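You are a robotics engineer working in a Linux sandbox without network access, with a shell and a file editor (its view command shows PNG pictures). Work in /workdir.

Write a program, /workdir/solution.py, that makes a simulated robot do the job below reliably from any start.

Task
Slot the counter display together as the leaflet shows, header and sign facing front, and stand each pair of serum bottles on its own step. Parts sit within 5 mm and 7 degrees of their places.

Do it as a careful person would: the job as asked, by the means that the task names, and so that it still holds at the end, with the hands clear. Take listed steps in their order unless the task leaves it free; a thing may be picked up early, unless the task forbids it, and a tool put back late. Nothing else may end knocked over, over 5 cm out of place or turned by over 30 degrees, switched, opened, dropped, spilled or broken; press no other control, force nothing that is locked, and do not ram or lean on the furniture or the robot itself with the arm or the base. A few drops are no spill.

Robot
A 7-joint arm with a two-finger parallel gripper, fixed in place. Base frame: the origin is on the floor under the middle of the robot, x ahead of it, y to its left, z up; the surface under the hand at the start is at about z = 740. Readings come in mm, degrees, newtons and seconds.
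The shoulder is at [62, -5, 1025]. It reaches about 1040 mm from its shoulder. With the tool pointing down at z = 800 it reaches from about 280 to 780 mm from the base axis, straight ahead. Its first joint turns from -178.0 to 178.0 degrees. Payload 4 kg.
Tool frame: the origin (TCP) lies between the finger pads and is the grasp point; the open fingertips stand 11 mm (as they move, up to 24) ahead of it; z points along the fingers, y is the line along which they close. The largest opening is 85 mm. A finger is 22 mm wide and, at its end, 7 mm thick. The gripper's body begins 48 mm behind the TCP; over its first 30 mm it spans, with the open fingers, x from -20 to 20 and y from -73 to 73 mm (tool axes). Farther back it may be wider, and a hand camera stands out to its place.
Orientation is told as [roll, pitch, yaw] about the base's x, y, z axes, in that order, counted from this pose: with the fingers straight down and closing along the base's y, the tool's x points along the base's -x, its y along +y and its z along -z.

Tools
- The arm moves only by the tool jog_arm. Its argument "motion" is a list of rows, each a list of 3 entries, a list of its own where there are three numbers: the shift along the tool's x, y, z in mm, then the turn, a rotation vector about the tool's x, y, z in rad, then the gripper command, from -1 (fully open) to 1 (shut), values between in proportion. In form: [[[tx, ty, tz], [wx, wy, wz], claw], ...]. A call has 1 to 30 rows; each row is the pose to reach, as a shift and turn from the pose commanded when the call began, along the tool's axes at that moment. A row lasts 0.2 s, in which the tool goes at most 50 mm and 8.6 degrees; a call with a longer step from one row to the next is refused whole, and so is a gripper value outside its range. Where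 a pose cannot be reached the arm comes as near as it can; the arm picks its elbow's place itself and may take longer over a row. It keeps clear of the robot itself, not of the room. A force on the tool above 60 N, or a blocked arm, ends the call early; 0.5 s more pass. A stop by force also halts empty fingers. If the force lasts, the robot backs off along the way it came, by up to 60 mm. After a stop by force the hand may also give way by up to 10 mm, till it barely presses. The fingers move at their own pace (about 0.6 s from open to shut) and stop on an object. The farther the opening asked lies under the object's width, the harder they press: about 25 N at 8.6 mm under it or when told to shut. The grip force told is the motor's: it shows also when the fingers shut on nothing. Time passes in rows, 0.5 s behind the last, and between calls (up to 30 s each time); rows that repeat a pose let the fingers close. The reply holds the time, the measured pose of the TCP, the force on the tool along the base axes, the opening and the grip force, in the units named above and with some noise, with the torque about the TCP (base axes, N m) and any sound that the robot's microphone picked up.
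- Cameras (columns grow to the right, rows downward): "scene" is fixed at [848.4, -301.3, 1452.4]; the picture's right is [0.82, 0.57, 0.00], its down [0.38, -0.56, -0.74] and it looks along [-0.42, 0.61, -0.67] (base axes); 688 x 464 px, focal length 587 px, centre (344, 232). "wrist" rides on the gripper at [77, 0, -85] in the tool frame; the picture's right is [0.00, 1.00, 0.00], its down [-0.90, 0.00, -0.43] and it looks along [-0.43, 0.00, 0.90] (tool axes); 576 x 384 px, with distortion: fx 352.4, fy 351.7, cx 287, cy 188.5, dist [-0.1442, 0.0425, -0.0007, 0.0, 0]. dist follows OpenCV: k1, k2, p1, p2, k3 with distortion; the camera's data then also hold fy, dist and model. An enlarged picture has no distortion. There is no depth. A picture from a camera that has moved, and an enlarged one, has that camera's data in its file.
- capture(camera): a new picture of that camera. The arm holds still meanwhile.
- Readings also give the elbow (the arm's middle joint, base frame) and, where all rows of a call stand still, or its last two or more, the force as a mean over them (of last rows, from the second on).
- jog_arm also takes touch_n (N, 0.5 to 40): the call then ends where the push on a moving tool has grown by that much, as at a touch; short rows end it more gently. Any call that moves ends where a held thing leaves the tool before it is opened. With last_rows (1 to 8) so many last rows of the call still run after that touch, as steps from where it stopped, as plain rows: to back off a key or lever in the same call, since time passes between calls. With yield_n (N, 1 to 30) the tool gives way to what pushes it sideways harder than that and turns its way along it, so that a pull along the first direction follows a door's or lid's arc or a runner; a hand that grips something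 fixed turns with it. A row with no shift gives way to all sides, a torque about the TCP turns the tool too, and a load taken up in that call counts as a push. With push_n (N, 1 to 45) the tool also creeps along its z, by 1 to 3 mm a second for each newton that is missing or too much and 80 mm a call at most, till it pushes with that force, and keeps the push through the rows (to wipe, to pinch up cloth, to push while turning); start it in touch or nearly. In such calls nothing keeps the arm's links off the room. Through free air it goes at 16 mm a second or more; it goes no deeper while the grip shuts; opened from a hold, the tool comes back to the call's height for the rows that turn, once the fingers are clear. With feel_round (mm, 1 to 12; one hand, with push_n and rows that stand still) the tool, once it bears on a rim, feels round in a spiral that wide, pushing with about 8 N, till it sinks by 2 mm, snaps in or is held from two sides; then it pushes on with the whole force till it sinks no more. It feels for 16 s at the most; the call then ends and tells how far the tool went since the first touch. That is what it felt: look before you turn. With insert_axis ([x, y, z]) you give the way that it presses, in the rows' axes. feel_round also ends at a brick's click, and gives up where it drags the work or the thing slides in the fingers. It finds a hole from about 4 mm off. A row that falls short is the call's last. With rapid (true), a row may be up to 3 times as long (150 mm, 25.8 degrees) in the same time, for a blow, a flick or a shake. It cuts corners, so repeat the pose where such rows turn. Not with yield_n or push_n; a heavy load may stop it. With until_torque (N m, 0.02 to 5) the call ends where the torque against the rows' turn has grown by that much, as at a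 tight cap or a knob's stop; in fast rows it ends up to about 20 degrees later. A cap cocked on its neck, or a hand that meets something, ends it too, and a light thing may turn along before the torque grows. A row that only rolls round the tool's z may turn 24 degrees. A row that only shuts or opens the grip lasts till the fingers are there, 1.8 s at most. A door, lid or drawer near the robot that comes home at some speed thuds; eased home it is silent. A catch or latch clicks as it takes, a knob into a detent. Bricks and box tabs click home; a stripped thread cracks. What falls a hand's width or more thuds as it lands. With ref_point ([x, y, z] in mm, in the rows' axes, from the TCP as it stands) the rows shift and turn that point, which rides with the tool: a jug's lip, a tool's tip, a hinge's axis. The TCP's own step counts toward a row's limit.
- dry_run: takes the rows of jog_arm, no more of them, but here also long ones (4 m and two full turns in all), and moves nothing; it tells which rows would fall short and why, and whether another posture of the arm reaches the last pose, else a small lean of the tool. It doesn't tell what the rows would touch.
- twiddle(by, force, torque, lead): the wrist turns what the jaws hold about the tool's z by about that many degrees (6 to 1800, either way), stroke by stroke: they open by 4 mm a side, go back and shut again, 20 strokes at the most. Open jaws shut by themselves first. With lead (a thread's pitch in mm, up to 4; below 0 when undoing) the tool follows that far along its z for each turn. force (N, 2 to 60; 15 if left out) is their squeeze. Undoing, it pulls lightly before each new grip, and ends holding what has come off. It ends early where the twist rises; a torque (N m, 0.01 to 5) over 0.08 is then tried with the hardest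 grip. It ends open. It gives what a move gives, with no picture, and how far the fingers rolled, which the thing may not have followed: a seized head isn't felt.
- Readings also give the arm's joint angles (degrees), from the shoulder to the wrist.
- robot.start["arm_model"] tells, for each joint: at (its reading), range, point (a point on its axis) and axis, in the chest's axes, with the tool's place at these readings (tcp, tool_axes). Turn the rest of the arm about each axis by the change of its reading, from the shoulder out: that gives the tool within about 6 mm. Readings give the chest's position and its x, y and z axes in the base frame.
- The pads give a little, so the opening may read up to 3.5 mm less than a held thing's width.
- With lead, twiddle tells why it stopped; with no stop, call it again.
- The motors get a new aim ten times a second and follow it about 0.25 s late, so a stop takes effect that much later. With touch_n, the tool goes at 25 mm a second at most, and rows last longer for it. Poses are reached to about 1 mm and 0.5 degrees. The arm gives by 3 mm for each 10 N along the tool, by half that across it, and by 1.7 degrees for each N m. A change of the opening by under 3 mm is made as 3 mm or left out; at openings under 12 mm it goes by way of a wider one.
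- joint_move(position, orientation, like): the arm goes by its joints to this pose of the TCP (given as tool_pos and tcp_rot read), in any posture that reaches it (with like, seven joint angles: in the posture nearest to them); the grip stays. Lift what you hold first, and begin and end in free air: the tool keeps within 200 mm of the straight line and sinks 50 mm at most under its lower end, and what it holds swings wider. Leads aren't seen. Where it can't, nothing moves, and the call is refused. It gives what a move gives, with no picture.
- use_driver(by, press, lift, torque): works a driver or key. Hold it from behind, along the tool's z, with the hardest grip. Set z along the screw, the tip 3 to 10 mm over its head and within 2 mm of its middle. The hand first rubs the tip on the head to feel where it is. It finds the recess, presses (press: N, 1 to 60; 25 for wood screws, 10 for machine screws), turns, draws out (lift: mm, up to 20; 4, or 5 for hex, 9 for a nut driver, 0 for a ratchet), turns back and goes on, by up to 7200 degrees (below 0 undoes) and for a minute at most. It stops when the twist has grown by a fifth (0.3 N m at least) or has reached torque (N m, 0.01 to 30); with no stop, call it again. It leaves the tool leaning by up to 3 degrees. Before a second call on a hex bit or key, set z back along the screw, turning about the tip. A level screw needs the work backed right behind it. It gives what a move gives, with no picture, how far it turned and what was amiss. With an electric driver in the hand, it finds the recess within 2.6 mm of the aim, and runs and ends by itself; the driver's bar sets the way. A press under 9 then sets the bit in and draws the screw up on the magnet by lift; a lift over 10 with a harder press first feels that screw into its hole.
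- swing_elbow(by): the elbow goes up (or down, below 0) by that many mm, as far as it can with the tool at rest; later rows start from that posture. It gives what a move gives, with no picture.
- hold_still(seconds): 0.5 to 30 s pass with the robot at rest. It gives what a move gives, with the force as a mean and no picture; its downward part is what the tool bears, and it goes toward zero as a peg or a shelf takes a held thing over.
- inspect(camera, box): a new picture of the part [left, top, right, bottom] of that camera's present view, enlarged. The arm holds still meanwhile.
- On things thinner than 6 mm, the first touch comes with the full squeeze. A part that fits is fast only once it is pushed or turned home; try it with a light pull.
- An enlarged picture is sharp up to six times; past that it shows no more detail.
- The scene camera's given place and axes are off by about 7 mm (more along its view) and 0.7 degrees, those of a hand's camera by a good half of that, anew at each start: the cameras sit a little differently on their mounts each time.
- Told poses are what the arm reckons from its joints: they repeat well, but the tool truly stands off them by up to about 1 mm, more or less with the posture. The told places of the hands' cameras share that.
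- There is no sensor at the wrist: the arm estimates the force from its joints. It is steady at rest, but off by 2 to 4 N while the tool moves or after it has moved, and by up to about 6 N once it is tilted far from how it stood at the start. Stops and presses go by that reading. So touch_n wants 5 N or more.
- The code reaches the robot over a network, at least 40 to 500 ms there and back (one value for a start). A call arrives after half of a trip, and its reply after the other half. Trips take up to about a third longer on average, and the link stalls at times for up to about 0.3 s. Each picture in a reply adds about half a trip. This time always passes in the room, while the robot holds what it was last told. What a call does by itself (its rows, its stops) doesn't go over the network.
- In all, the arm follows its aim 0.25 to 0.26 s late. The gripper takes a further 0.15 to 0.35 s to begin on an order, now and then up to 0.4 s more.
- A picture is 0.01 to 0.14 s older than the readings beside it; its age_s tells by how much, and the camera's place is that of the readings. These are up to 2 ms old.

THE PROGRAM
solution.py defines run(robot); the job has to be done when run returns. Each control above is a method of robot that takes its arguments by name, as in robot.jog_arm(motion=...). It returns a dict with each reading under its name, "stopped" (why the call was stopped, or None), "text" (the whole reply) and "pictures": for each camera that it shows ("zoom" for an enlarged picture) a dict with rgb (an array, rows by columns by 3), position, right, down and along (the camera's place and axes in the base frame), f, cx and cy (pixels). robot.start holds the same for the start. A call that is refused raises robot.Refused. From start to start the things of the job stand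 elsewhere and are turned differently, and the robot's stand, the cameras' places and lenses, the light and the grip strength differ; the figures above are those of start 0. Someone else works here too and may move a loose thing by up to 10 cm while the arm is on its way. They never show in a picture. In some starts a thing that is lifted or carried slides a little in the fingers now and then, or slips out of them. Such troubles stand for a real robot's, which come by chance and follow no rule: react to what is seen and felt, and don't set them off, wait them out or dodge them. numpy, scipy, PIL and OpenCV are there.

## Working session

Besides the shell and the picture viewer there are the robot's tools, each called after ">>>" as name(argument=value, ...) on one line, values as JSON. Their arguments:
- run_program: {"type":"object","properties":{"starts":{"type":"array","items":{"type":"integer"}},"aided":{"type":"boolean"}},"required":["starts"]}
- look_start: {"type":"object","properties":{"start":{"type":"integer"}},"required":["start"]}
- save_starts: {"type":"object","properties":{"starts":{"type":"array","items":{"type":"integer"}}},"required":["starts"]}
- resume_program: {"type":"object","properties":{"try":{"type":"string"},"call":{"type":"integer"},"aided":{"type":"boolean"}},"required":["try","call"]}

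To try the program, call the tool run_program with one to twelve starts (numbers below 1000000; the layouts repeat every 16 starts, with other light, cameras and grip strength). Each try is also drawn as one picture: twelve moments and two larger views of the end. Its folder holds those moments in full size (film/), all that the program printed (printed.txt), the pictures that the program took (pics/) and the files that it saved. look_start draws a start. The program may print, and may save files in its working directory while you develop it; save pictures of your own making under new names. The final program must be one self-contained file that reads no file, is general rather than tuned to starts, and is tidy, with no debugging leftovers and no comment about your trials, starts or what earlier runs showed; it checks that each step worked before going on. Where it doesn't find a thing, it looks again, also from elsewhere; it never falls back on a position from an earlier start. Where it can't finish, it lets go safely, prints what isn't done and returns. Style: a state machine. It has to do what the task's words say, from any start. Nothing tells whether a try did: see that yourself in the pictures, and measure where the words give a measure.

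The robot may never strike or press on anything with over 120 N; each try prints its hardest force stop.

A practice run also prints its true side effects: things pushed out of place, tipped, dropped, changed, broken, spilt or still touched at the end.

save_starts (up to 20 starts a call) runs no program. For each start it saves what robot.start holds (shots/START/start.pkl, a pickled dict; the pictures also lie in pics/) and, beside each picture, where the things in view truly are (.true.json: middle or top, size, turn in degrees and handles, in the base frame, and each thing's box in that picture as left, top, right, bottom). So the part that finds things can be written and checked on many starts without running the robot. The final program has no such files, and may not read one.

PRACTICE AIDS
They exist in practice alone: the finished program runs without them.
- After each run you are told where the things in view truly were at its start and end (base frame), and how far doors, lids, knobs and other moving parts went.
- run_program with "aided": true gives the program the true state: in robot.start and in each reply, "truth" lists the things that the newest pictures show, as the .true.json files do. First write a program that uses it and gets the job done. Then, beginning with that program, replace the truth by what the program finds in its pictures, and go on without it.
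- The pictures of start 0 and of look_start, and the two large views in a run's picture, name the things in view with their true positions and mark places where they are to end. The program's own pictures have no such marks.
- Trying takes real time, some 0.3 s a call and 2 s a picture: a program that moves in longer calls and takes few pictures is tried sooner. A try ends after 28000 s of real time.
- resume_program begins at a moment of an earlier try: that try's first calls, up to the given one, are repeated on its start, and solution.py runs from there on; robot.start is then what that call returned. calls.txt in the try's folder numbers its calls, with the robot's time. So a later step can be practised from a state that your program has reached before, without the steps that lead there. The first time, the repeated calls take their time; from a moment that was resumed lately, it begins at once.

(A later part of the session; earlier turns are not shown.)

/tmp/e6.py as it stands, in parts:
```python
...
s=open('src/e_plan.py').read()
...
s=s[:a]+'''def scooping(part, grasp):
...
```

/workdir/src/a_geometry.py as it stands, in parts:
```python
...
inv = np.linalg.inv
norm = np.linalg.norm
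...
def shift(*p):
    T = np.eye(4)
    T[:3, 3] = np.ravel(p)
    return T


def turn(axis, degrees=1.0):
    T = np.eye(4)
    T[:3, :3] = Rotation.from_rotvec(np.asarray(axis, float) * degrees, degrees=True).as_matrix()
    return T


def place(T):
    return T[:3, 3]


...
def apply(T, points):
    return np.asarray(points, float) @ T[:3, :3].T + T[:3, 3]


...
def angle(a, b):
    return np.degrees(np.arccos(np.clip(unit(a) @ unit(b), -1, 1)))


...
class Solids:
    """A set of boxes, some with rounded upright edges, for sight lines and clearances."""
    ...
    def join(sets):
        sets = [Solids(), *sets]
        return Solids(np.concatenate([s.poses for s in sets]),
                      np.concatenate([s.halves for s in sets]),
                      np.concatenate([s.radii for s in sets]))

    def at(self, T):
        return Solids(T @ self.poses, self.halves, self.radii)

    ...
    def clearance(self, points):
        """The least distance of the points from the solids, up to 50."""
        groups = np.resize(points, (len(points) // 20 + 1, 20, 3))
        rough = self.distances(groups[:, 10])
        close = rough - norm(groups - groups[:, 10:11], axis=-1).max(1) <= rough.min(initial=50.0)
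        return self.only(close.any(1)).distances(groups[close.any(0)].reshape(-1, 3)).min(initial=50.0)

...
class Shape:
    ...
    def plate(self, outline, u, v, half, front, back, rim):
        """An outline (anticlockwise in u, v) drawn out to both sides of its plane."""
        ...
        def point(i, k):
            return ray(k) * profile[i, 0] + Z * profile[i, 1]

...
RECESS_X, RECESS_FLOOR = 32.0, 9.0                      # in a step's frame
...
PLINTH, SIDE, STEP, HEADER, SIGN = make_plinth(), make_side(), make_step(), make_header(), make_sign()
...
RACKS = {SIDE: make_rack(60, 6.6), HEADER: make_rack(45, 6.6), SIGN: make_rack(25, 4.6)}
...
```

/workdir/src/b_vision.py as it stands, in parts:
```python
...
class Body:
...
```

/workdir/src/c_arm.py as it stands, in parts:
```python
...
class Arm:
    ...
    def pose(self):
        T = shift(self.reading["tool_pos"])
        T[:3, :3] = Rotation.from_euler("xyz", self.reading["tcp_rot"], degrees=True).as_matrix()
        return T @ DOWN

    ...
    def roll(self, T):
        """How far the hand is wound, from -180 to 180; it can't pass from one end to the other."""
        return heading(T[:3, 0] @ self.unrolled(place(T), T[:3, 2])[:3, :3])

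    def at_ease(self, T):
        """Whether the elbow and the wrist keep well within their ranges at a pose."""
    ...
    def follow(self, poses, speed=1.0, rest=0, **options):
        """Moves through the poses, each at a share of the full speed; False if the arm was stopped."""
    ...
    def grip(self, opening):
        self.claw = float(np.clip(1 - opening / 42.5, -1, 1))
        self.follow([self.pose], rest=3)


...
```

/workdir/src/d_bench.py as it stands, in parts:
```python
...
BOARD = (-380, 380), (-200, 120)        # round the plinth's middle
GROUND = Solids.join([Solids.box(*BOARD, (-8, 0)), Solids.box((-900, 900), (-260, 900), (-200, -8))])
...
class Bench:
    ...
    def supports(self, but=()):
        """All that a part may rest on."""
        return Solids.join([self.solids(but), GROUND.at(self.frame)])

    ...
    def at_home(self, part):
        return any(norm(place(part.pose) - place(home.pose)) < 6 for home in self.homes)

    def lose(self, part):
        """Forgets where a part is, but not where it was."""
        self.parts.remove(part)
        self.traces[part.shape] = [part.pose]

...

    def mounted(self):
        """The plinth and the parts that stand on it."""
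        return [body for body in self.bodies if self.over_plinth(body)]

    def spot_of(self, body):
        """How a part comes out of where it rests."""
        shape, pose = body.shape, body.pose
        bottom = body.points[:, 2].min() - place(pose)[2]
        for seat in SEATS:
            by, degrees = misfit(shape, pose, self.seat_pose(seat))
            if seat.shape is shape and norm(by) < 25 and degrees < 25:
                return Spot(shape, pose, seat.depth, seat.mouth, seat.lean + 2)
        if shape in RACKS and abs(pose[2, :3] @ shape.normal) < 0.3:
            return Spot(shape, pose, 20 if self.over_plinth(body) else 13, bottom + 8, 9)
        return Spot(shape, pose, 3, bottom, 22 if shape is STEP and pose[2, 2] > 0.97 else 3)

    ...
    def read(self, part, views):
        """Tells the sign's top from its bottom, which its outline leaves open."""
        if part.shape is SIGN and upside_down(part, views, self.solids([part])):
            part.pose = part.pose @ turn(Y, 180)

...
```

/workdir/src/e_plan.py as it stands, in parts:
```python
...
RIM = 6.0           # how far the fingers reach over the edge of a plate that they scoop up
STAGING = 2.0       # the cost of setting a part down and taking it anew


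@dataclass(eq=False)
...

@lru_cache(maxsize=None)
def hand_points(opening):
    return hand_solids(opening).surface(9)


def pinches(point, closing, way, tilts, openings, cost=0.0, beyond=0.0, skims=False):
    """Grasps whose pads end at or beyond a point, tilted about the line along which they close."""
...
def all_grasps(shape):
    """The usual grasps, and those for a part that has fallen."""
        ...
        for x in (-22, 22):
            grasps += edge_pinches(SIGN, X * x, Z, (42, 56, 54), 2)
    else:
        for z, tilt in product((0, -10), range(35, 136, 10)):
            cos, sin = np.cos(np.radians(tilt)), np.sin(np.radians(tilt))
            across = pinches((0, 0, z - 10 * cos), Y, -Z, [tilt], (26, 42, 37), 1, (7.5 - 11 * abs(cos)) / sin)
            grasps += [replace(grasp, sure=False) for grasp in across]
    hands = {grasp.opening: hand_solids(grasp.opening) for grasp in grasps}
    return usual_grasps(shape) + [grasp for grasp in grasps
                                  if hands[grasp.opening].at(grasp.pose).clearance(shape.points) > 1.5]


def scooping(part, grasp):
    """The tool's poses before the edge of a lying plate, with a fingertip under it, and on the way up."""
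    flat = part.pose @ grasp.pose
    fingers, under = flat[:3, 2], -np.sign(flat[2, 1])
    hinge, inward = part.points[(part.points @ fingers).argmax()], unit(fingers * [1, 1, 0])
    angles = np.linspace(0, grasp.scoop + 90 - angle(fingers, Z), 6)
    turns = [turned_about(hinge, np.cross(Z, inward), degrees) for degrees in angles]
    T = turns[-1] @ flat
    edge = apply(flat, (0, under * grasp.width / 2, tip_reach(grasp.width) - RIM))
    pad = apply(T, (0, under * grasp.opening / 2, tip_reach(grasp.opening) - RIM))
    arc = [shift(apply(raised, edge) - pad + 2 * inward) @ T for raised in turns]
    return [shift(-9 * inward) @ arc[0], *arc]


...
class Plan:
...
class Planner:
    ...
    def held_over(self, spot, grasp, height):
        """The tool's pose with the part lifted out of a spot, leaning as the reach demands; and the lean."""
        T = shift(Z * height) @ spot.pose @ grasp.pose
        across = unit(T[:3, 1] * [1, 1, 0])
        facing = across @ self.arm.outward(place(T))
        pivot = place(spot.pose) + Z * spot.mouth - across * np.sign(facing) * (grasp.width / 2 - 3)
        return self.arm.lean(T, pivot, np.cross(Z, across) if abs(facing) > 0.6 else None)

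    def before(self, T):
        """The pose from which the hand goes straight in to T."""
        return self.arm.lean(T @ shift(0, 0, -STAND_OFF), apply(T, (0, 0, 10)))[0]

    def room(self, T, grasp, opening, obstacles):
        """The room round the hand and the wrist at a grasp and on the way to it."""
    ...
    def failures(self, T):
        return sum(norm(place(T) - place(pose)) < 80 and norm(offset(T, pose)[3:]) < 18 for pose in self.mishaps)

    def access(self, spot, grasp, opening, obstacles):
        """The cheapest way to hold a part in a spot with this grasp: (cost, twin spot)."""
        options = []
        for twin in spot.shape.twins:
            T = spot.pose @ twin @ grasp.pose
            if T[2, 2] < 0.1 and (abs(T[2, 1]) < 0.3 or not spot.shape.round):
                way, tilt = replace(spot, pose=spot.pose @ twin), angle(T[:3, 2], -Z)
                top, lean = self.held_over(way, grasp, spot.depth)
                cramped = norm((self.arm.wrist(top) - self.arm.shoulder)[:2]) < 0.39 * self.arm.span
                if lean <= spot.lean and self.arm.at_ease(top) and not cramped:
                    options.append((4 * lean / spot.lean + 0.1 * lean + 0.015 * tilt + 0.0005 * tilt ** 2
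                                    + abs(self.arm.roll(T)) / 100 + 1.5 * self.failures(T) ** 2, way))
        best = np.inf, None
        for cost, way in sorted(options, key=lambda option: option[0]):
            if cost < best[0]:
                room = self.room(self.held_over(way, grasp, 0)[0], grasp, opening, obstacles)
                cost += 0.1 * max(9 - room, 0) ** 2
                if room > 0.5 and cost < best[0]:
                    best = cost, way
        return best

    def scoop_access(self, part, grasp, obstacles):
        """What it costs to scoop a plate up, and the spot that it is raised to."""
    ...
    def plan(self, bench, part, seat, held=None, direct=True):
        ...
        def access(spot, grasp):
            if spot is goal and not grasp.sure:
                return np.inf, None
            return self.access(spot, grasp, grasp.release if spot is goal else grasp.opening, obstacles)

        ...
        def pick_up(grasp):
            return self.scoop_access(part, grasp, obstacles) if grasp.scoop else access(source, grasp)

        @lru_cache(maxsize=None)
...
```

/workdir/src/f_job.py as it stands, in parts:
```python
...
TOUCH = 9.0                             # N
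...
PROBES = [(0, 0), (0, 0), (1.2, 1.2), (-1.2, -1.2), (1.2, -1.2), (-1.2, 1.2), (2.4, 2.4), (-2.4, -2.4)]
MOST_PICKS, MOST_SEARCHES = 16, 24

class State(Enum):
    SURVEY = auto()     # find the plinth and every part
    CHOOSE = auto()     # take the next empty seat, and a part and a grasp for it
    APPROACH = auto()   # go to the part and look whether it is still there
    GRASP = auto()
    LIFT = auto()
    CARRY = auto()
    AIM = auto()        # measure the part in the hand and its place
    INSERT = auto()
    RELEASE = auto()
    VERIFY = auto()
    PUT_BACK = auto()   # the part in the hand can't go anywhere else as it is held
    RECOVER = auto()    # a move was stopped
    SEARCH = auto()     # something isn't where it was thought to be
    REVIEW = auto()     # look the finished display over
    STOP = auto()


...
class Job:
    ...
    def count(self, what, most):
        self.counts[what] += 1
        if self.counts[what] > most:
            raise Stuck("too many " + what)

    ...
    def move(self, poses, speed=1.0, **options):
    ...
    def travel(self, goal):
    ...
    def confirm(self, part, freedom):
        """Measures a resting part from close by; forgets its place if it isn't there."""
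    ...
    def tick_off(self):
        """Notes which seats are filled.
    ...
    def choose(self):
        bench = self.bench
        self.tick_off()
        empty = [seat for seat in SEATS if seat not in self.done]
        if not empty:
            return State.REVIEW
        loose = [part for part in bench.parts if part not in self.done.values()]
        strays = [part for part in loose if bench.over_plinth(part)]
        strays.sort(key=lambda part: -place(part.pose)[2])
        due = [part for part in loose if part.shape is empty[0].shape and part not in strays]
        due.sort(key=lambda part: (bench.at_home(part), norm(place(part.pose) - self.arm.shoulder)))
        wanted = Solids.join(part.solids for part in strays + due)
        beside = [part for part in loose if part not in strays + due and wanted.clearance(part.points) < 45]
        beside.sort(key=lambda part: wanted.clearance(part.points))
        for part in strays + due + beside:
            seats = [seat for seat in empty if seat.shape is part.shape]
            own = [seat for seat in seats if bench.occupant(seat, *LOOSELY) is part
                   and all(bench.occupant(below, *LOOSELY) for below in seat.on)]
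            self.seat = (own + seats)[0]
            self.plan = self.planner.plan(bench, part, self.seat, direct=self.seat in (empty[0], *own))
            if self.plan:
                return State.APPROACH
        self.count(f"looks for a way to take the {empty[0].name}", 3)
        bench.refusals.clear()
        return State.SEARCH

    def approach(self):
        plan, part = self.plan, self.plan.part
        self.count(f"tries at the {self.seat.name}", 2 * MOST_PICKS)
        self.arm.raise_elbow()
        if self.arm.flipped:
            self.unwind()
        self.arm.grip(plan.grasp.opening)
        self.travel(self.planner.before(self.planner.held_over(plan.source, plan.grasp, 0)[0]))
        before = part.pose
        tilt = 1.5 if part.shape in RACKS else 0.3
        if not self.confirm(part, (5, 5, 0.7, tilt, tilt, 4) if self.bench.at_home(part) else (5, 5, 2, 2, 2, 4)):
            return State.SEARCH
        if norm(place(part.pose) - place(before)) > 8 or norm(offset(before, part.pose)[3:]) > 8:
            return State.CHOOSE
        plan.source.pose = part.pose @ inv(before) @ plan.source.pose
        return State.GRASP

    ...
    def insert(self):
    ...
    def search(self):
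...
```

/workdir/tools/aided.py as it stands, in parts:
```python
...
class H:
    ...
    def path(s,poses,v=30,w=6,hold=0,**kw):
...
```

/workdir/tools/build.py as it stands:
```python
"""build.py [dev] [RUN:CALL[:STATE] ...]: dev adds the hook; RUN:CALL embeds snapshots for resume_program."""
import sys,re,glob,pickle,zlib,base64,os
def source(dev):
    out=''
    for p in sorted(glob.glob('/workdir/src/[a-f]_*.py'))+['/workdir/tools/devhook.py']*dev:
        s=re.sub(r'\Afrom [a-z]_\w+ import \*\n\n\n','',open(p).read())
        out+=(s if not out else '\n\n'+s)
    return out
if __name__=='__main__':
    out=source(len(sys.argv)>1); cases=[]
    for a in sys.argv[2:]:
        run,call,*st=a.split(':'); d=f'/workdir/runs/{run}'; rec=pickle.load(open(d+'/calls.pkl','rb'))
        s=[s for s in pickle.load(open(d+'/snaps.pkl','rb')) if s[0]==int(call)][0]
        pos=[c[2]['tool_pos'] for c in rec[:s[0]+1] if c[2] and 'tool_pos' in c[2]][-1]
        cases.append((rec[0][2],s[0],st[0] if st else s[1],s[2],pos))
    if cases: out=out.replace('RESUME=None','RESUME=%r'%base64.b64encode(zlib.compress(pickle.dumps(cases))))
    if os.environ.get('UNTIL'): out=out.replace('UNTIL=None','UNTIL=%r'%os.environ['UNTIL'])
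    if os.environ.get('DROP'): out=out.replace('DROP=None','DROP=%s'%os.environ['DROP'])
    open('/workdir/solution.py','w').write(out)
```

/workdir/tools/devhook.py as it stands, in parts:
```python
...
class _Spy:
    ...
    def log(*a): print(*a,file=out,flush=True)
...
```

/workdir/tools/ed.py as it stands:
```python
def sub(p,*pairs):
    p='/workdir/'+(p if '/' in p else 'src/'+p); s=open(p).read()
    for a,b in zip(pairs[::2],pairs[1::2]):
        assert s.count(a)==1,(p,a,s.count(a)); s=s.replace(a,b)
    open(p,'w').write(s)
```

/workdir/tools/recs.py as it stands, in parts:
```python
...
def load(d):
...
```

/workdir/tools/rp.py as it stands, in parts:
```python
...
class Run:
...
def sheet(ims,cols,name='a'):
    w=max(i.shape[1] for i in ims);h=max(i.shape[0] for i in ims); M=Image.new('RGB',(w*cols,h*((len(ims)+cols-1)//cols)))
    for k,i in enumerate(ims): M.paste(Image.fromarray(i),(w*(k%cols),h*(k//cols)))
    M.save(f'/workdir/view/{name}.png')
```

```bash
cd /workdir && cat > tools/dropstat.py <<'EOF'
import glob,re,collections,sys
C=collections.defaultdict(lambda:[0,0]); seen=set()
for d in sorted(glob.glob('runs/0*')):
    if int(d.split('/')[1][:3])<int(sys.argv[1]): continue
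    try: L=open(d+'/log.txt').read().split('\n')
    except OSError: continue
    seat=''
    for i,l in enumerate(L):
        m=re.search(r'choose>approach (.*?) cost.* w(\d+)',l)
        if m: seat=m.group(1).split()[-1]; w0=int(m.group(2))
        m=re.search(r'grasp>(?:lift|carry) w ([\d.]+)',l)
        if m and i+1<len(L):
            nx=L[i+1]
            if 'DROP' in nx: continue
            key=(seat,w0,'cocked' if float(m.group(1))>w0+1 else 'square')
            C[key][0]+=1; C[key][1]+=('left the tool' in nx or 'EXC' in nx)
for k,v in sorted(C.items()): print(k,v)
EOF
python tools/dropstat.py 20; python - <<'EOF'
import pickle
for r,a in(('063_start1',150),('063_start4',160)):
    rec=pickle.load(open(f'/workdir/runs/{r}/calls.pkl','rb'))
    for n in range(a+3,a+11):
        c=rec[n]; print(r,n,c[0],c[2].get('tool_pos'),c[2].get('tcp_rot'),c[2].get('width'),c[2].get('ft_force'),str(c[2]['stopped'])[:60])
EOF
```

```text
('bottle', 26, 'square') [679, 9]
('header', 6, 'square') [153, 9]
('side', 6, 'square') [270, 4]
('side', 25, 'square') [2, 0]
('side', 78, 'square') [2, 0]
('sign', 4, 'square') [145, 7]
('sign', 42, 'square') [5, 2]
('sign', 80, 'square') [11, 0]
('step', 30, 'square') [2, 0]
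('step', 44, 'cocked') [59, 4]
('step', 44, 'square') [381, 6]
063_start1 153 jog_arm [776.2, 272.7, 783.2] [-8.5, -0.4, 140.6] 62.4 [1.2, -1.0, 3.1] None
063_start1 154 jog_arm [773.5, 272.0, 783.1] [-8.7, 0.3, 140.3] 62.4 [0.3, -1.8, 2.4] None
063_start1 155 jog_arm [775.3, 272.9, 783.6] [-8.7, 0.3, 140.2] 62.4 [0.1, -1.4, 1.7] None
063_start1 156 capture None None None None None
063_start1 157 jog_arm [776.3, 273.8, 782.1] [-8.5, 0.1, 140.2] 62.7 [-0.6, -0.6, 5.5] None
063_start1 158 jog_arm [778.9, 274.0, 792.7] [-9.5, 0.1, 140.4] 30.8 [-4.3, -2.1, 14.6] None
063_start1 159 jog_arm [779.6, 273.4, 796.1] [-9.8, 0.0, 140.2] 61.9 [-1.4, -1.6, 2.8] None
063_start1 160 jog_arm [770.7, 267.1, 829.1] [-8.5, -0.2, 140.3] 61.9 [0.0, -1.7, 1.7] None
063_start4 163 jog_arm [762.7, 356.8, 786.0] [-5.8, 15.4, 145.9] 60.3 [-0.4, -0.3, 4.9] None
063_start4 164 jog_arm [763.1, 357.3, 785.4] [-6.1, 15.3, 145.5] 60.8 [0.5, 1.9, 6.5] None
063_start4 165 jog_arm [763.6, 357.6, 785.4] [-5.4, 15.1, 145.7] 60.8 [0.5, 2.1, 7.2] None
063_start4 166 capture None None None None None
063_start4 167 jog_arm [763.5, 357.4, 784.4] [-6.5, 15.1, 145.4] 61.2 [0.6, 4.4, 9.1] None
063_start4 168 jog_arm [764.4, 357.6, 794.9] [-6.9, 15.0, 145.4] 31.2 [-2.5, 1.3, 19.7] None
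063_start4 169 jog_arm [765.7, 358.3, 798.0] [-7.4, 14.7, 145.3] 60.1 [-0.2, -0.1, -0.3] None
063_start4 170 jog_arm [748.4, 354.5, 821.1] [-4.9, 14.9, 145.4] 60.1 [0.6, -0.7, 0.6] None
```

```bash
cd /workdir && for d in runs/048_* runs/053_* runs/056_* runs/063_*; do s=${d##*start}; echo "L$((s%16)) $(grep -h "choose>approach [a-z]* step" $d/log.txt | head -3 | sed -E "s/.*cost ([0-9.]+) to '([a-z ]*)' lean ([0-9.]+) ([0-9.]+) tilt ([0-9]+) ([0-9]+).*/c\1 l\3,\4 t\5/" | tr '\n' '|')"; done | sort -V | awk -F' ' '!seen[$1]++'; grep -n "def plan" -A3 src/e_plan.py | head -5; cat tools/ed.py
```

```text
L0 c1.4 l0.0,0.0 t0|c1.4 l0.0,0.0 t0|c1.4 l0.0,0.0 t0|
L1 c1.3 l0.0,0.0 t0|c1.4 l0.0,0.0 t0|c1.9 l0.5,0.0 t10|
L2 c1.4 l0.0,0.0 t0|c1.4 l0.0,0.0 t0|c1.5 l0.0,0.0 t0|
L3 c1.6 l0.0,0.0 t0|c1.6 l0.0,0.0 t0|c2.2 l0.0,0.75 t10|
L4 c1.5 l0.0,0.0 t0|c1.5 l0.0,0.0 t0|c3.7 l5.5,0.5 t10|
L5 c2.2 l0.0,0.0 t0|c1.6 l0.0,0.0 t0|c1.6 l0.0,0.0 t0|
L6 c1.5 l0.0,0.0 t0|c1.6 l0.0,0.0 t0|c1.6 l0.0,0.0 t0|
L7 c1.5 l0.0,0.0 t0|c1.6 l0.0,0.0 t0|c1.8 l0.0,0.0 t10|
L8 c1.5 l0.0,0.0 t0|c1.5 l0.0,0.0 t0|c3.8 l5.5,0.75 t10|
L9 c1.5 l0.0,0.0 t0|c1.6 l0.0,0.0 t0|c3.2 l2.75,1.25 t10|
L10 c1.4 l0.0,0.0 t0|c2.9 l2.0,0.0 t10|c11.8 l13.5,0.0 t10|
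L11 c1.5 l0.0,0.0 t0|c1.6 l0.0,0.0 t0|c1.6 l0.0,0.0 t0|
L12 c1.4 l0.0,0.0 t0|c1.6 l0.5,0.0 t0|c4.7 l7.0,0.75 t10|
L13 c1.5 l0.0,0.0 t0|c1.5 l0.0,0.0 t0|c1.6 l0.0,0.0 t0|
L14 c1.5 l0.0,0.0 t0|c1.6 l0.0,0.0 t0|c2.4 l0.0,1.0 t10|
L15 c1.3 l0.0,0.0 t0|c1.4 l0.0,0.0 t0|c1.9 l0.5,0.0 t10|
206:    def plan(self, bench, part, seat, held=None, direct=True):
207-        """The next move of a part toward a seat, if need be to a spot where it can be taken anew.
208-
209-        With direct off, the part is only to be set down out of the way. Returns None if that can't be done.
def sub(p,*pairs):
    p='/workdir/'+(p if '/' in p else 'src/'+p); s=open(p).read()
    for a,b in zip(pairs[::2],pairs[1::2]):
        assert s.count(a)==1,(p,a,s.count(a)); s=s.replace(a,b)
    open(p,'w').write(s)
```

```bash
cd /workdir && cp -r src src_055 && python - <<'EOF'
import sys; sys.path.insert(0,'tools')
from ed import sub
sub('d_bench.py',"22 if shape is STEP and pose[2, 2] > 0.97 else 3","15 if shape is STEP and pose[2, 2] > 0.97 else 3")
sub('e_plan.py',
'''@lru_cache(maxsize=None)
def usual_grasps(shape):''',
'''def web_pinches():
    """Grasps of a step with a fingertip's corner in each recess; their slant reaches farther than any other."""
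    return [replace(grasp, sure=False) for tilt in (*range(-55, -24, 5), *range(25, 56, 5))
            for grasp in pinches(Z * (RECESS_FLOOR + 1 + 11 * abs(np.sin(np.radians(tilt)))), X, -Z, [tilt],
                                 (38, 56, 54), 10, skims=True)]


@lru_cache(maxsize=None)
def usual_grasps(shape):''',
'''    return usual_grasps(shape) + [grasp for grasp in grasps
                                  if hands[grasp.opening].at(grasp.pose).clearance(shape.points) > 1.5]
''',
'''    grasps = [grasp for grasp in grasps if hands[grasp.opening].at(grasp.pose).clearance(shape.points) > 1.5]
    return usual_grasps(shape) + grasps + (web_pinches() if shape is STEP else [])
''',
'''                if lean <= spot.lean and self.arm.at_ease(top) and not cramped:
                    options.append((4 * lean / spot.lean + 0.1 * lean + 0.015 * tilt + 0.0005 * tilt ** 2
                                    + abs(self.arm.roll(T)) / 100 + 1.5 * self.failures(T) ** 2, way))
''',
'''                cocked = spot.shape is STEP and not spot.name and lean > 4
                if lean <= spot.lean and self.arm.at_ease(top) and not cramped:
                    options.append((4 * lean / spot.lean + 0.1 * lean + 0.015 * tilt + 0.0005 * tilt ** 2
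                                    + abs(self.arm.roll(T)) / 100 + 1.5 * self.failures(T) ** 2
                                    + COCKING * cocked, way))
''',
'''STAGING = 2.0       # the cost of setting a part down and taking it anew
''',
'''STAGING = 2.0       # the cost of setting a part down and taking it anew
COCKING = 7.0       # the cost of taking a step with a leaning hand, which holds it by its edges only
''')
EOF
cat > /tmp/t.py <<'EOF'
from rp import *
for name,call in(('063_start1',146),('063_start10',144),('063_start4',156),('063_start4',181),('063_start12',146),('063_start44',146),('059_start2012',145),('063_start10',None),('063_start4',None)):
    r=Run(name)
    if call is None: call=[s[0] for s in r.snaps if s[1]=='choose'][4]
    job=r.job(call,'choose'); job.planner.mishaps=[]; t=time.time(); st=job.choose(); p=job.plan; b=job.bench
    print(name,call,st.name,'%.0fs'%(time.time()-t),end=' ')
    if p and st is State.APPROACH:
        T,l=job.planner.held_over(p.source,p.grasp,0)
        print(job.seat.name,'cost %.1f'%p.cost,'w',p.grasp.width,'lean',l,'tilt %.0f'%angle(T[:3,2],-Z),'to',p.target.name or apply(inv(b.frame),place(p.target.pose)))
    else: print()
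EOF
PYTHONPATH=tools:$PYTHONPATH python /tmp/t.py
```

```text
063_start1 146 APPROACH 10s top step cost 9.1 w 38 lean 0.0 tilt 18 to [250.  -5.  15.]
063_start10 144 APPROACH 7s top step cost 14.8 w 38 lean 1.5 tilt 35 to [249.62 -90.9   14.86]
063_start4 156 APPROACH 9s top step cost 10.1 w 38 lean 0.0 tilt 28 to [250.  -5.  15.]
063_start4 181 APPROACH 9s top step cost 11.5 w 38 lean 4.0 tilt 26 to [250.  -5.  15.]
063_start12 146 APPROACH 1s top step cost 12.0 w 44 lean 12.25 tilt 16 to [249.87 -10.61  15.01]
063_start44 146 APPROACH 1s top step cost 11.9 w 44 lean 15.0 tilt 15 to [249.86 -10.68  14.72]
059_start2012 145 APPROACH 0s top step cost 5.9 w 44 lean 4.0 tilt 20 to top step
063_start10 118 APPROACH 8s top step cost 13.6 w 38 lean 0.0 tilt 25 to [249.62 -90.9   14.86]
063_start4 120 APPROACH 0s top step cost 4.5 w 44 lean 2.5 tilt 20 to top step
```

```bash
cd /workdir && python - <<'EOF'
import sys; sys.path.insert(0,'tools')
from ed import sub
sub('e_plan.py',"not spot.name and lean > 4","not spot.name and lean > 3")
EOF
UNTIL=header DROP='(1,{"top step":1},[(-20,30),(15,50),(14,25),(-15,15)])' python tools/build.py dev 063_start1:146 063_start10:144 063_start4:156 063_start10:118
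```

```text
(no output)
```

>>> resume_program(try="063_start1", call=146, aided=true)

```text
start 1: the program ran to its end; ended at 385 s after 56 calls; force stops 0; side effects: none; picture: runs/064_start1/film.png
truly, at the start (base frame, mm): display side middle [383.0, 397.0, 824.0], turned -45.0 degrees; display side middle [341.0, 440.0, 824.0], turned -45.0 degrees; display step middle [783.0, 217.0, 763.0], turned -45.0 degrees; serum bottle middle [499.0, 185.0, 782.0], turned -29.0 degrees; serum bottle middle [367.0, 291.0, 782.0], turned 71.0 degrees; display step middle [726.0, 161.0, 763.0], turned -45.0 degrees; serum bottle middle [581.0, 86.0, 782.0], turned 30.0 degrees; serum bottle middle [458.0, 209.0, 782.0], turned -45.0 degrees; display step middle [670.0, 104.0, 763.0], turned -45.0 degrees; serum bottle middle [417.0, 250.0, 782.0], turned -70.0 degrees; serum bottle middle [540.0, 127.0, 782.0], turned 5.0 degrees; display header middle [433.0, 574.0, 800.0], turned -45.0 degrees; display sign middle [277.0, 511.0, 769.0], turned -45.0 degrees
truly, at the end (base frame, mm): display side middle [613.0, 304.0, 830.0], turned -45.0 degrees; display side middle [514.0, 404.0, 830.0], turned -45.0 degrees; display step middle [596.0, 385.0, 867.0], turned -45.0 degrees; serum bottle middle [499.0, 184.0, 782.0], turned -29.0 degrees; serum bottle middle [367.0, 291.0, 782.0], turned 71.0 degrees; display step middle [558.0, 348.0, 837.0], turned -45.0 degrees; serum bottle middle [581.0, 86.0, 782.0], turned 30.0 degrees; serum bottle middle [458.0, 209.0, 782.0], turned -45.0 degrees; display step middle [520.0, 311.0, 807.0], turned -45.0 degrees; serum bottle middle [417.0, 250.0, 782.0], turned -70.0 degrees; serum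 bottle middle [540.0, 127.0, 782.0], turned 5.0 degrees; display header middle [433.0, 574.0, 800.0], turned -45.0 degrees; display sign middle [277.0, 510.0, 769.0], turned -45.0 degrees; display plinth middle [557.0, 346.0, 761.0], turned -45.0 degrees; display work board middle [528.0, 316.0, 750.0], turned -45.0 degrees; display leaflet middle [659.0, 599.0, 873.0], turned -41.0 degrees
Not done: header, left purple bottle, right purple bottle, left yellow bottle, right yellow bottle, left pink bottle, right pink bottle, sign
```

>>> resume_program(try="063_start10", call=144, aided=true)

```text
start 10: the program ran to its end; ended at 295 s after 57 calls; force stops 0; side effects: none; picture: runs/065_start10/film.png
truly, at the start (base frame, mm): display side middle [454.0, 468.0, 824.0], turned -45.0 degrees; display side middle [412.0, 511.0, 824.0], turned -45.0 degrees; display step middle [853.0, 288.0, 763.0], turned -45.0 degrees; serum bottle middle [570.0, 239.0, 782.0], turned -20.0 degrees; serum bottle middle [436.0, 355.0, 782.0], turned 142.0 degrees; display step middle [797.0, 231.0, 763.0], turned -45.0 degrees; serum bottle middle [652.0, 157.0, 782.0], turned 30.0 degrees; serum bottle middle [529.0, 280.0, 782.0], turned -45.0 degrees; display step middle [740.0, 175.0, 763.0], turned -45.0 degrees; serum bottle middle [488.0, 321.0, 782.0], turned -70.0 degrees; serum bottle middle [611.0, 198.0, 782.0], turned 5.0 degrees; display header middle [503.0, 645.0, 800.0], turned -45.0 degrees; display sign middle [348.0, 581.0, 769.0], turned -45.0 degrees; display work board middle [599.0, 387.0, 750.0], turned -45.0 degrees; display plinth middle [628.0, 416.0, 761.0], turned -45.0 degrees
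truly, at the end (base frame, mm): display side middle [685.0, 375.0, 830.0], turned -45.0 degrees; display side middle [586.0, 474.0, 830.0], turned -45.0 degrees; display step middle [666.0, 456.0, 867.0], turned -45.0 degrees; serum bottle middle [570.0, 239.0, 782.0], turned -20.0 degrees; serum bottle middle [436.0, 355.0, 782.0], turned 142.0 degrees; display step middle [629.0, 419.0, 837.0], turned -45.0 degrees; serum bottle middle [652.0, 157.0, 782.0], turned 30.0 degrees; serum bottle middle [529.0, 280.0, 782.0], turned -45.0 degrees; display step middle [592.0, 382.0, 807.0], turned -45.0 degrees; serum bottle middle [488.0, 321.0, 782.0], turned -70.0 degrees; serum bottle middle [611.0, 198.0, 782.0], turned 5.0 degrees; display header middle [503.0, 645.0, 800.0], turned -45.0 degrees; display sign middle [348.0, 581.0, 769.0], turned -45.0 degrees; display plinth middle [629.0, 417.0, 761.0], turned -45.0 degrees; display work board middle [599.0, 387.0, 750.0], turned -45.0 degrees; display leaflet middle [890.0, 527.0, 873.0], turned -51.0 degrees
Not done: header, left purple bottle, right purple bottle, left yellow bottle, right yellow bottle, left pink bottle, right pink bottle, sign
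```

```bash
cd /workdir && for d in runs/064_* runs/065_*; do echo "== $d"; grep -v "carry>EXC\|recover>search" $d/log.txt | cut -c1-170 | sed 's/| base.*//' | head -24; done
```

```text
== runs/064_start1
146 0s choose>approach top step cost 9.1 to '' lean 0.0 0.0 tilt 18 30 w38s at(250.0 -5.0 15.0)t0 cpu12
146 296s approach>grasp  fit 1222/0.97 err(2.0 -0.7 -0.7) tilt 12/12
150 314s grasp>lift w 35.3 look 498/0.99/0.98
164 319s aim>insert slip(-2.3 0.9 -0.5 -0.3 -0.2 -0.0) fit 813/0.99 err(1.5 -0.5 -1.5) tilt 0/1 
166 328s insert>release stops [-0.5] left -0.5 F(-3.1 -1.6 3.4) probes 7
173 333s verify>choose misfit(-0.1 0.1 -0.2) 0.6 fit 1033/0.98 err(1.6 -0.3 -1.1) tilt 1/0
175 333s choose>approach top step cost 1.0 to 'top step' lean 0.0 0.0 tilt 1 0 w44
175 341s approach>grasp  fit 1135/1.00 err(1.4 -0.5 -0.8) tilt 0/0
179 353s grasp>lift w 44.0 look 322/0.98/0.92
189 359s aim>insert slip(0.9 0.9 0.4 -0.4 0.1 -0.1) fit 778/0.90 err(1.5 -0.4 -1.2) tilt 1/1 
191 370s insert>release stops [] left -0.4 F(1.6 -1.1 5.5) probes 7
198 375s verify>choose misfit(0.2 1.2 1.3) 0.1 fit 1008/0.99 err(1.0 -1.0 -1.0) tilt 0/0
200 375s choose>approach header cost 2.5 to 'header' lean 0.0 1.25 tilt 10 10 w6
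== runs/065_start10
144 0s choose>approach top step cost 14.8 to '' lean 1.5 0.0 tilt 33 45 w38s at(249.6 -90.9 14.9)t0
144 224s approach>grasp  fit 1008/0.94 err(-0.8 -1.4 -0.9) tilt 12/12
148 237s grasp>lift w 35.2 look 458/1.00/1.00
162 241s aim>insert slip(-3.8 -0.2 -2.0 0.7 -1.0 -0.1) fit 604/0.98 err(-0.6 -0.9 -1.5) tilt 1/1 
164 247s insert>release stops [-1.8] left -1.8 F(4.8 0.3 -1.5) probes 7
171 252s verify>choose misfit(0.5 -0.7 0.1) 0.3 fit 892/0.99 err(-1.0 -1.3 -0.6) tilt 0/0
173 252s choose>approach top step cost 5.9 to 'top step' lean 0.0 9.75 tilt 0 0 w44
173 262s approach>grasp  fit 1055/1.00 err(-0.5 -1.4 -0.7) tilt 1/0
178 271s grasp>lift w 44.2 look 377/1.00/1.00
188 275s aim>insert slip(-0.1 1.1 0.5 -0.2 -0.4 0.2) fit 829/0.95 err(-0.7 -1.2 0.0) tilt 10/10 
190 283s insert>release stops [] left 0.0 F(1.1 0.5 -0.7) probes 7
197 287s verify>choose misfit(-0.4 0.2 1.4) 0.4 fit 998/0.98 err(0.1 -0.9 -0.4) tilt 0/0
199 287s choose>approach header cost 10.6 to '' lean 7.5 0.0 tilt 15 15 w6 at(-159.9 -85.7 52.5)t0
```

```bash
cd /workdir && python - <<'EOF'
import sys; sys.path.insert(0,'tools')
from ed import sub
sub('e_plan.py',"(38, 56, 54), 10","(36, 56, 54), 10")
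EOF
python - <<'EOF'
import glob,re,collections
for d in sorted(glob.glob('runs/0*')):
    n=int(d.split('/')[1][:3])
    if n<36 or n>58: continue
    try: L=open(d+'/log.txt').read().split('\n')
    except OSError: continue
    P=open(d+'/printed.txt').read()
    seat='';out=[]
    for i,l in enumerate(L):
        m=re.search(r'choose>approach (.*?) cost',l)
        if m: seat=m.group(1).split()[-1]
        if ('DROP' in l or 'left the tool' in l) and seat in('header','side'):
            s=[q for q in L[i:] if 'search>' in q]
            m=re.search(seat[:4]+r'\([^)]*\)t\d+',s[0]) if s else None
            out.append((m.group(0) if m else seat+'?'))
    if out: print(d[5:],' '.join(out)[:150],'|',P.split('\n')[0][:60] if 'Stopped' in P else 'ok')
EOF
```

```text
041_start319 head(-252.1 21.7 14.4)t90 | ok
044_start534 side(-226.6 -85.4 76.3)t6 | ok
053_start801 side(-174.5 -59.5 75.2)t0 | ok
056_start908 side? | ok
056_start910 side(-78.3 -45.3 33.7)t76 side(-284.8 -89.0 39.6)t87 | ok
056_start912 head(-261.2 127.0 5.3)t102 | ok
056_start913 head(-23.0 90.5 168.4)t25 | Stopped: too many looks for a way to take the right yellow b
056_start918 head(-262.4 159.3 -0.3)t94 | Stopped: too many looks for a way to take the header
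```

```bash
cd /workdir && cat > /tmp/t.py <<'EOF'
from rp import *
ims=[]
for name in('056_start918','056_start909'):
    r=Run(name); L=open(r.d+'/log.txt').read().split('\n')
    i=max(k for k,l in enumerate(L) if 'DROP' in l); print('\n'.join(l[:150] for l in L[i:i+12]))
    call=[s[0] for s in r.snaps if s[1]=='choose'][-2]
    for bare in(0,1):
        job=r.job(call,'choose'); b=job.bench
        if bare: b.surroundings=Solids()
        t=time.time(); st=job.choose(); p=job.plan
        print(name,call,bare,st.name,'%.0fs'%(time.time()-t),(p.cost,p.grasp.width,p.grasp.scoop) if st is State.APPROACH else '')
    fs=sorted(glob.glob(r.d+'/pics/*.png'))
    ims+=[np.array(Image.open(f).convert('RGB').resize((576,384))) for f in [[f for f in fs if 'zoom' in f][-2]]+[f for f in fs if 'wrist' in f][-3:-1]]
sheet(ims,3)
EOF
PYTHONPATH=tools:$PYTHONPATH python /tmp/t.py
```

```text
   DROP header share 0.39 at [-251.   78.  245.]
   ! 160 None ['heard: thud'] F [-2.1, 0.5, -1.9] w 14.8
158 248s carry>EXC 
160 251s recover>search 
162 262s search>choose missing [] head(-262.4 159.3 -0.3)t94 err(0.8 -0.3 -1.6) tilt 0/0 cpu29
171 262s choose>search 
171 306s search>choose missing [] head(-261.9 158.8 0.1)t95 err(0.5 -0.5 -1.5) tilt 0/0
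180 306s choose>search 
180 326s search>choose missing [] head(-261.7 158.9 0.8)t95 err(0.5 -0.3 -1.1) tilt 0/0
189 326s choose>search 
189 346s search>choose missing [] head(-262.0 158.8 0.4)t95 err(0.4 -0.2 -1.0) tilt 0/0
198 346s choose>EXC 
056_start918 189 0 SEARCH 2s 
056_start918 189 1 SEARCH 1s 
   DROP sign share 0.29 at [-279.  -82.  135.]
   ! 507 None ['heard: thud'] F [2.4, -0.4, 1.1] w 12.8
505 979s carry>EXC 
507 982s recover>search 
509 994s search>choose missing [] sign(-276.3 -57.8 5.5)t106 err(0.1 0.2 -0.5) tilt 0/0 cpu19
518 994s choose>search  cpu49
518 1038s search>choose missing [] sign(-275.6 -58.1 6.5)t105 err(0.1 0.3 -0.2) tilt 0/0
527 1038s choose>approach sign cost 26.2 to '' lean 0.0 0.0 tilt 30 45 w80s at(-220.4 -85.5 21.0)t180 cpu49
527 1075s approach>grasp  fit 644/0.87 err(0.4 0.9 -1.8) tilt 104/104
531 1093s grasp>search w 85.2 look 239/1.00/1.00
545 1106s search>choose missing [] sign(-272.3 -48.5 4.6)t102 err(-0.2 -0.6 -0.2) tilt 0/0 cpu21
554 1106s choose>search  cpu47
056_start909 563 0 SEARCH 31s 
056_start909 563 1 SEARCH 28s 
```

View /workdir/view/a.png

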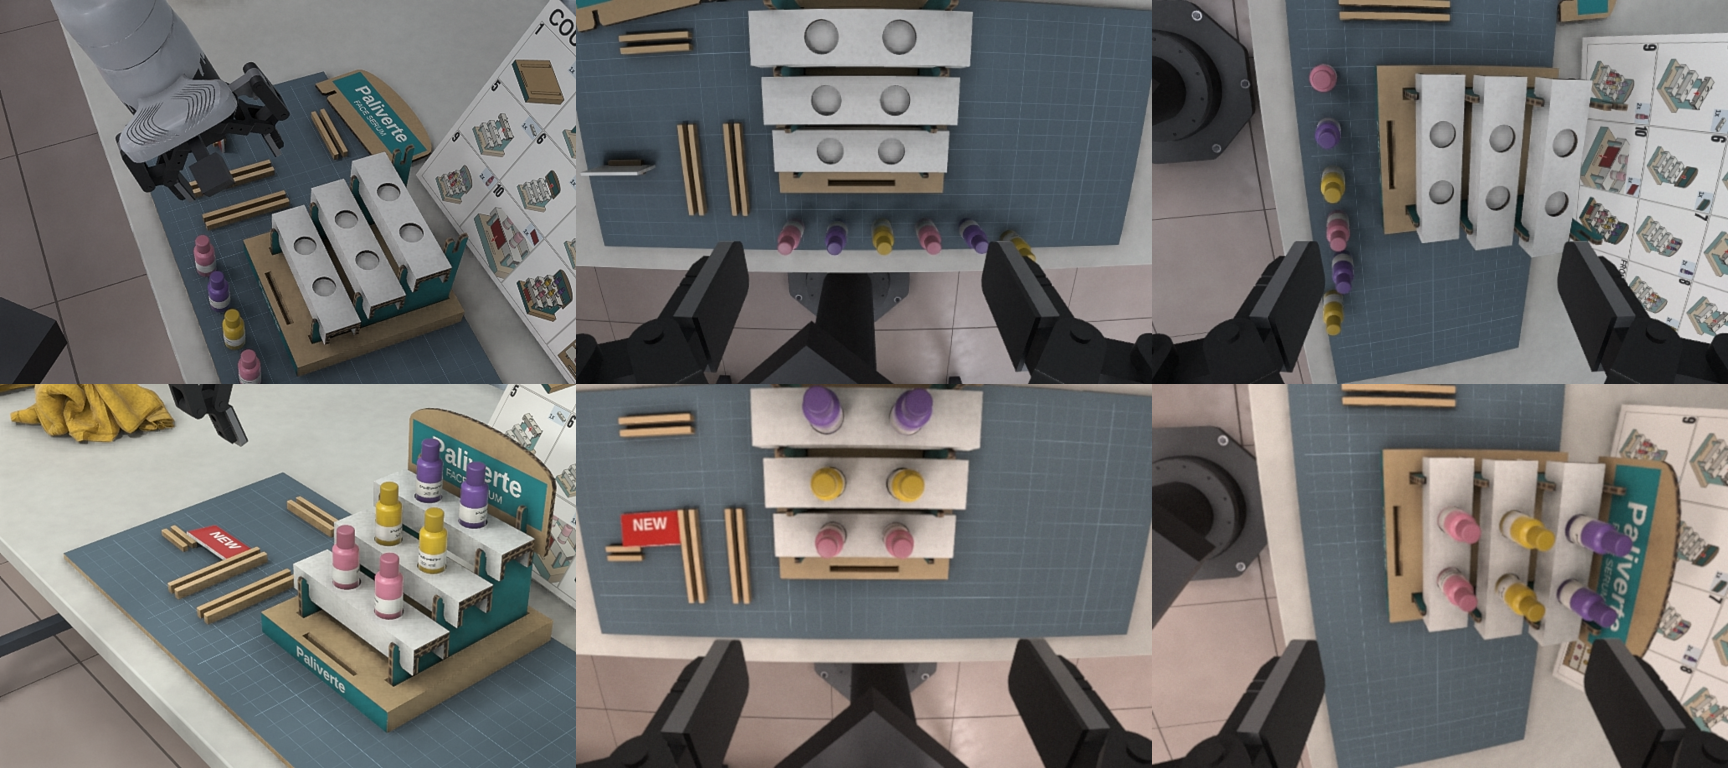

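```bash
cd /workdir && python - <<'EOF'
import sys; sys.path.insert(0,'tools')
from ed import sub
sub('e_plan.py',
'''def scooping(part, grasp):''',
'''def presses(shape):
    """Ways to set the shut fingertips on either face of a plate."""
    across, size = np.cross(shape.normal, Z), np.ptp(shape.points, axis=0)
    points = [(shape.points.mean(0) + (across * a + Z * b) * size / 3, 2 * np.hypot(a, b))
              for a, b in product((0, 1, -1), repeat=2)]
    return [grasp for (point, cost), way, closing in product(points, (shape.normal, -shape.normal), (across, Z))
            if shape.solids.clearance(point[None]) < 0
            for grasp in pinches(point - way * shape.thickness / 2, closing, way, [0], (0, 0, 0), cost)]


def scooping(part, grasp):''',
'''    def plan(self, bench, part, seat, held=None, direct=True):''',
'''    def pick_up(self, part, spot, grasp, obstacles):
        if grasp.scoop:
            return self.scoop_access(part, grasp, obstacles)
        return self.access(spot, grasp, grasp.opening, obstacles)

    def slide(self, bench, part):
        """The Plan to slide a lying plate to where it is easiest to take, or None."""
        shape, obstacles = part.shape, bench.obstacles([part])
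        if shape not in RACKS or abs(part.pose[2, :3] @ shape.normal) < 0.9:
            return None
        source = replace(bench.spot_of(part), lean=25)
        starts = {press: press.cost + self.access(source, press, 0, obstacles)[0] for press in presses(shape)}
        starts = {press: cost for press, cost in starts.items() if cost < np.inf}
        bounds = [(solids, min(solids.clearance(part.points), 0) - 1.5)
                  for solids in (bench.solids([part]), bench.surroundings, GROUND.at(bench.frame))]
        best, ways = Plan(part, None, source, None, np.inf), [turn(Z, yaw)[:3, 0] for yaw in range(0, 360, 45)]
        for distance in range(20, 261, 20):
            moved = [(way, Body(shape, shift(way * distance) @ part.pose)) for way in ways]
            moved = [(way, body) for way, body in moved if bench.stays_put(body, part)
                     and all(solids.clearance(body.points) > least for solids, least in bounds)]
            ways = [way for way, _ in moved]
            for _, body in moved:
                target = replace(source, pose=body.pose)
                costs = {press: cost + self.access(target, press, 0, obstacles)[0] for press, cost in starts.items()}
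                press = min(costs, key=costs.get, default=None)
                cost = costs.get(press, np.inf) / 4 + distance / 20
                if cost + 4 < best.cost:
                    cost += min(grasp.cost + self.pick_up(body, bench.spot_of(body), grasp, obstacles)[0]
                                for grasp in all_grasps(shape) if grasp.scoop or grasp.width > shape.thickness)
                    if cost < best.cost:
                        best = Plan(part, press, source, target, cost)
        return best if best.grasp else None

    def plan(self, bench, part, seat, held=None, direct=True):''',
'''            return self.scoop_access(part, grasp, obstacles) if grasp.scoop else access(source, grasp)
''',
'''            return self.pick_up(part, source, grasp, obstacles)
''')
sub('d_bench.py',
'''    def mounted(self):''',
'''    def stays_put(self, slid, part):
        """Whether a part that is slid along keeps its middle well over the board, or no farther off it than it was."""
        def beyond(body):
            middle = apply(inv(self.frame), body.points.mean(0))[:2]
            return np.abs(middle - np.mean(BOARD, 1)) - np.ptp(BOARD, axis=1) / 2
        return (beyond(slid) < np.maximum(beyond(part) + 3, -25)).all()

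    def mounted(self):''')
sub('f_job.py',
'''    APPROACH = auto()   # go''','''    SLIDE = auto()      # a lying plate can't be taken where it is
    APPROACH = auto()   # go''',
'''        self.count(f"looks for a way to take the {empty[0].name}", 3)
''','''        for part in due if self.counts["slides"] < MOST_SLIDES else ():
            self.plan = self.planner.slide(bench, part)
            if self.plan:
                return State.SLIDE
        self.count(f"looks for a way to take the {empty[0].name}", 3)
''',
'''MOST_PICKS, MOST_SEARCHES = 16, 24''','''MOST_PICKS, MOST_SLIDES, MOST_SEARCHES = 16, 6, 24''',
'''    def approach(self):''',
'''    def slide(self):
        plan, arm = self.plan, self.arm
        self.counts["slides"] += 1
        start, end = (self.planner.held_over(spot, plan.grasp, 0)[0] for spot in (plan.source, plan.target))
        arm.grip(0)
        self.travel(self.planner.before(start))
        if self.confirm(plan.part, (5, 5, 2, 2, 2, 4)) and norm(place(plan.part.pose) - place(plan.source.pose)) < 8:
            arm.follow([start @ shift(0, 0, 6)], 0.3, touch_n=TOUCH)
            if norm(place(arm.pose) - place(start)) < 8:
                arm.follow([end @ inv(start) @ arm.pose], 0.12, push_n=TOUCH)
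                plan.part.pose = shift(place(arm.pose) - place(start)) @ plan.part.pose
            self.bench.lose(plan.part)
            self.move([self.planner.before(arm.pose)], 0.4)
        return State.SEARCH

    def approach(self):''')
EOF
cat > /tmp/t.py <<'EOF'
from rp import *
for name,call in(('056_start918',171),('056_start909',518),('056_start909',554)):
    r=Run(name); job=r.job(call,'choose'); b=job.bench; job.tick_off()
    part=[q for q in b.parts if q not in job.done.values() and q.shape in RACKS and not b.at_home(q)][0]
    t=time.time(); p=job.planner.slide(b,part)
    print(name,call,'%.0fs'%(time.time()-t),p and (round(p.cost,1),apply(inv(b.frame),[place(p.source.pose),place(p.target.pose)]).round().tolist(),place(p.grasp.pose)))
EOF
PYTHONPATH=tools:$PYTHONPATH python /tmp/t.py
```

```text
056_start918 171 0s None
056_start909 518 6s (np.float64(6.5), [[-276.0, -58.0, 6.0], [-290.0, -44.0, 6.0]], array([  0.  , -26.94,   0.  ]))
056_start909 554 5s (np.float64(6.7), [[-272.0, -49.0, 5.0], [-292.0, -49.0, 5.0]], array([  0.  , -26.94,   0.  ]))
```

```bash
cd /workdir && cat > /tmp/t.py <<'EOF'
from rp import *
r=Run('056_start918'); job=r.job(171,'choose'); b=job.bench; job.tick_off(); pl=job.planner
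part=[q for q in b.parts if q.shape is HEADER][0]; ob=b.obstacles([part]); src=replace(b.spot_of(part),lean=25)
print(apply(inv(b.frame),part.points).min(0),apply(inv(b.frame),part.points).max(0), apply(inv(b.frame),pl.arm.shoulder))
for g in presses(HEADER):
    T=part.pose@g.pose
    if T[2,2]<0:
        T2,l=pl.held_over(src,g,0); P=apply(T2,hand_points(0))
        print(apply(inv(b.frame),place(T)).round(),l,pl.arm.at_ease(T2),'%.1f %.1f %.1f'%(b.surroundings.clearance(P),b.supports([part]).clearance(P),pl.room(T2,g,0,ob)),end=' | ')
print([round(s.clearance(part.points),1) for s in (b.solids([part]), b.surroundings, GROUND.at(b.frame))])
EOF
PYTHONPATH=tools:$PYTHONPATH python /tmp/t.py | cut -c1-1800
```

```text
[-362.84   92.6    -7.58] [-157.6   214.7     7.97] [  -7.64 -595.2   278.16]
[-262.  162.   28.] 16.0 False -21.6 7.7 -21.6 | [-262.  162.   28.] 16.0 True -34.4 7.7 -34.4 | [-262.  162.   28.] 16.25 True -19.5 7.9 -19.5 | [-262.  162.   28.] 16.25 True -19.5 7.9 -19.5 | [-268.  196.   25.] 21.5 False -45.7 16.2 -45.7 | [-268.  196.   25.] 21.5 True -45.7 16.2 -45.7 | [-268.  196.   25.] 22.0 True -43.2 17.0 -43.2 | [-268.  196.   25.] 22.0 True -43.2 17.0 -43.2 | [-257.  128.   30.] 10.25 False -0.6 -2.3 -2.3 | [-257.  128.   30.] 10.25 True -21.2 -2.3 -21.2 | [-257.  128.   30.] 10.5 True 2.1 -2.4 -2.4 | [-257.  128.   30.] 10.5 True 2.1 -2.4 -2.4 | [-327.  152.   28.] 18.0 False -14.4 12.8 -14.4 | [-327.  152.   28.] 18.0 True -18.8 12.8 -18.8 | [-327.  152.   28.] 18.75 True -13.9 8.1 -13.9 | [-327.  152.   28.] 18.75 True -13.9 8.1 -13.9 | [-332.  186.   26.] 23.5 False -34.7 23.3 -34.7 | [-332.  186.   26.] 23.5 True -34.7 23.3 -34.7 | [-332.  186.   26.] 24.5 True -35.9 18.6 -35.9 | [-332.  186.   26.] 24.5 True -35.9 18.6 -35.9 | [-322.  118.   31.]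 12.5 False 10.4 0.3 0.3 | [-322.  118.   31.] 12.5 True -6.3 0.3 -6.3 | [-322.  118.   31.] 13.0 True 12.4 -3.7 -3.7 | [-322.  118.   31.] 13.0 True 12.4 -3.7 -3.7 | [-198.  172.   27.] 14.75 False -30.3 5.9 -30.3 | [-198.  172.   27.] 14.75 True -46.5 5.9 -46.5 | [-198.  172.   27.] 14.75 True -29.0 7.4 -29.0 | [-198.  172.   27.] 14.75 True -29.0 7.4 -29.0 | [-203.  205.   24.] 20.5 False -53.9 13.5 -53.9 | [-203.  205.   24.] 20.5 True -55.7 13.5 -55.7 | [-203.  205.   24.] 20.5 True -51.0 15.7 -51.0 | [-203.  205.   24.] 20.5 True -51.0 15.7 -51.0 | [-193.  138.   29.] 9.0 False -5.5 2.4 -5.5 | [-193.  138.   29.] 9.0 True -32.9 2.4 -32.9 | [-193.  138.   29.] 9.0 True -8.3 5.3 -8.3 | [-193.  138.   29.] 9.0 True -8.3 5.3 -8.3 | [np.float64(16.1), np.float64(-38.9), np.float64(-0.2)]
```

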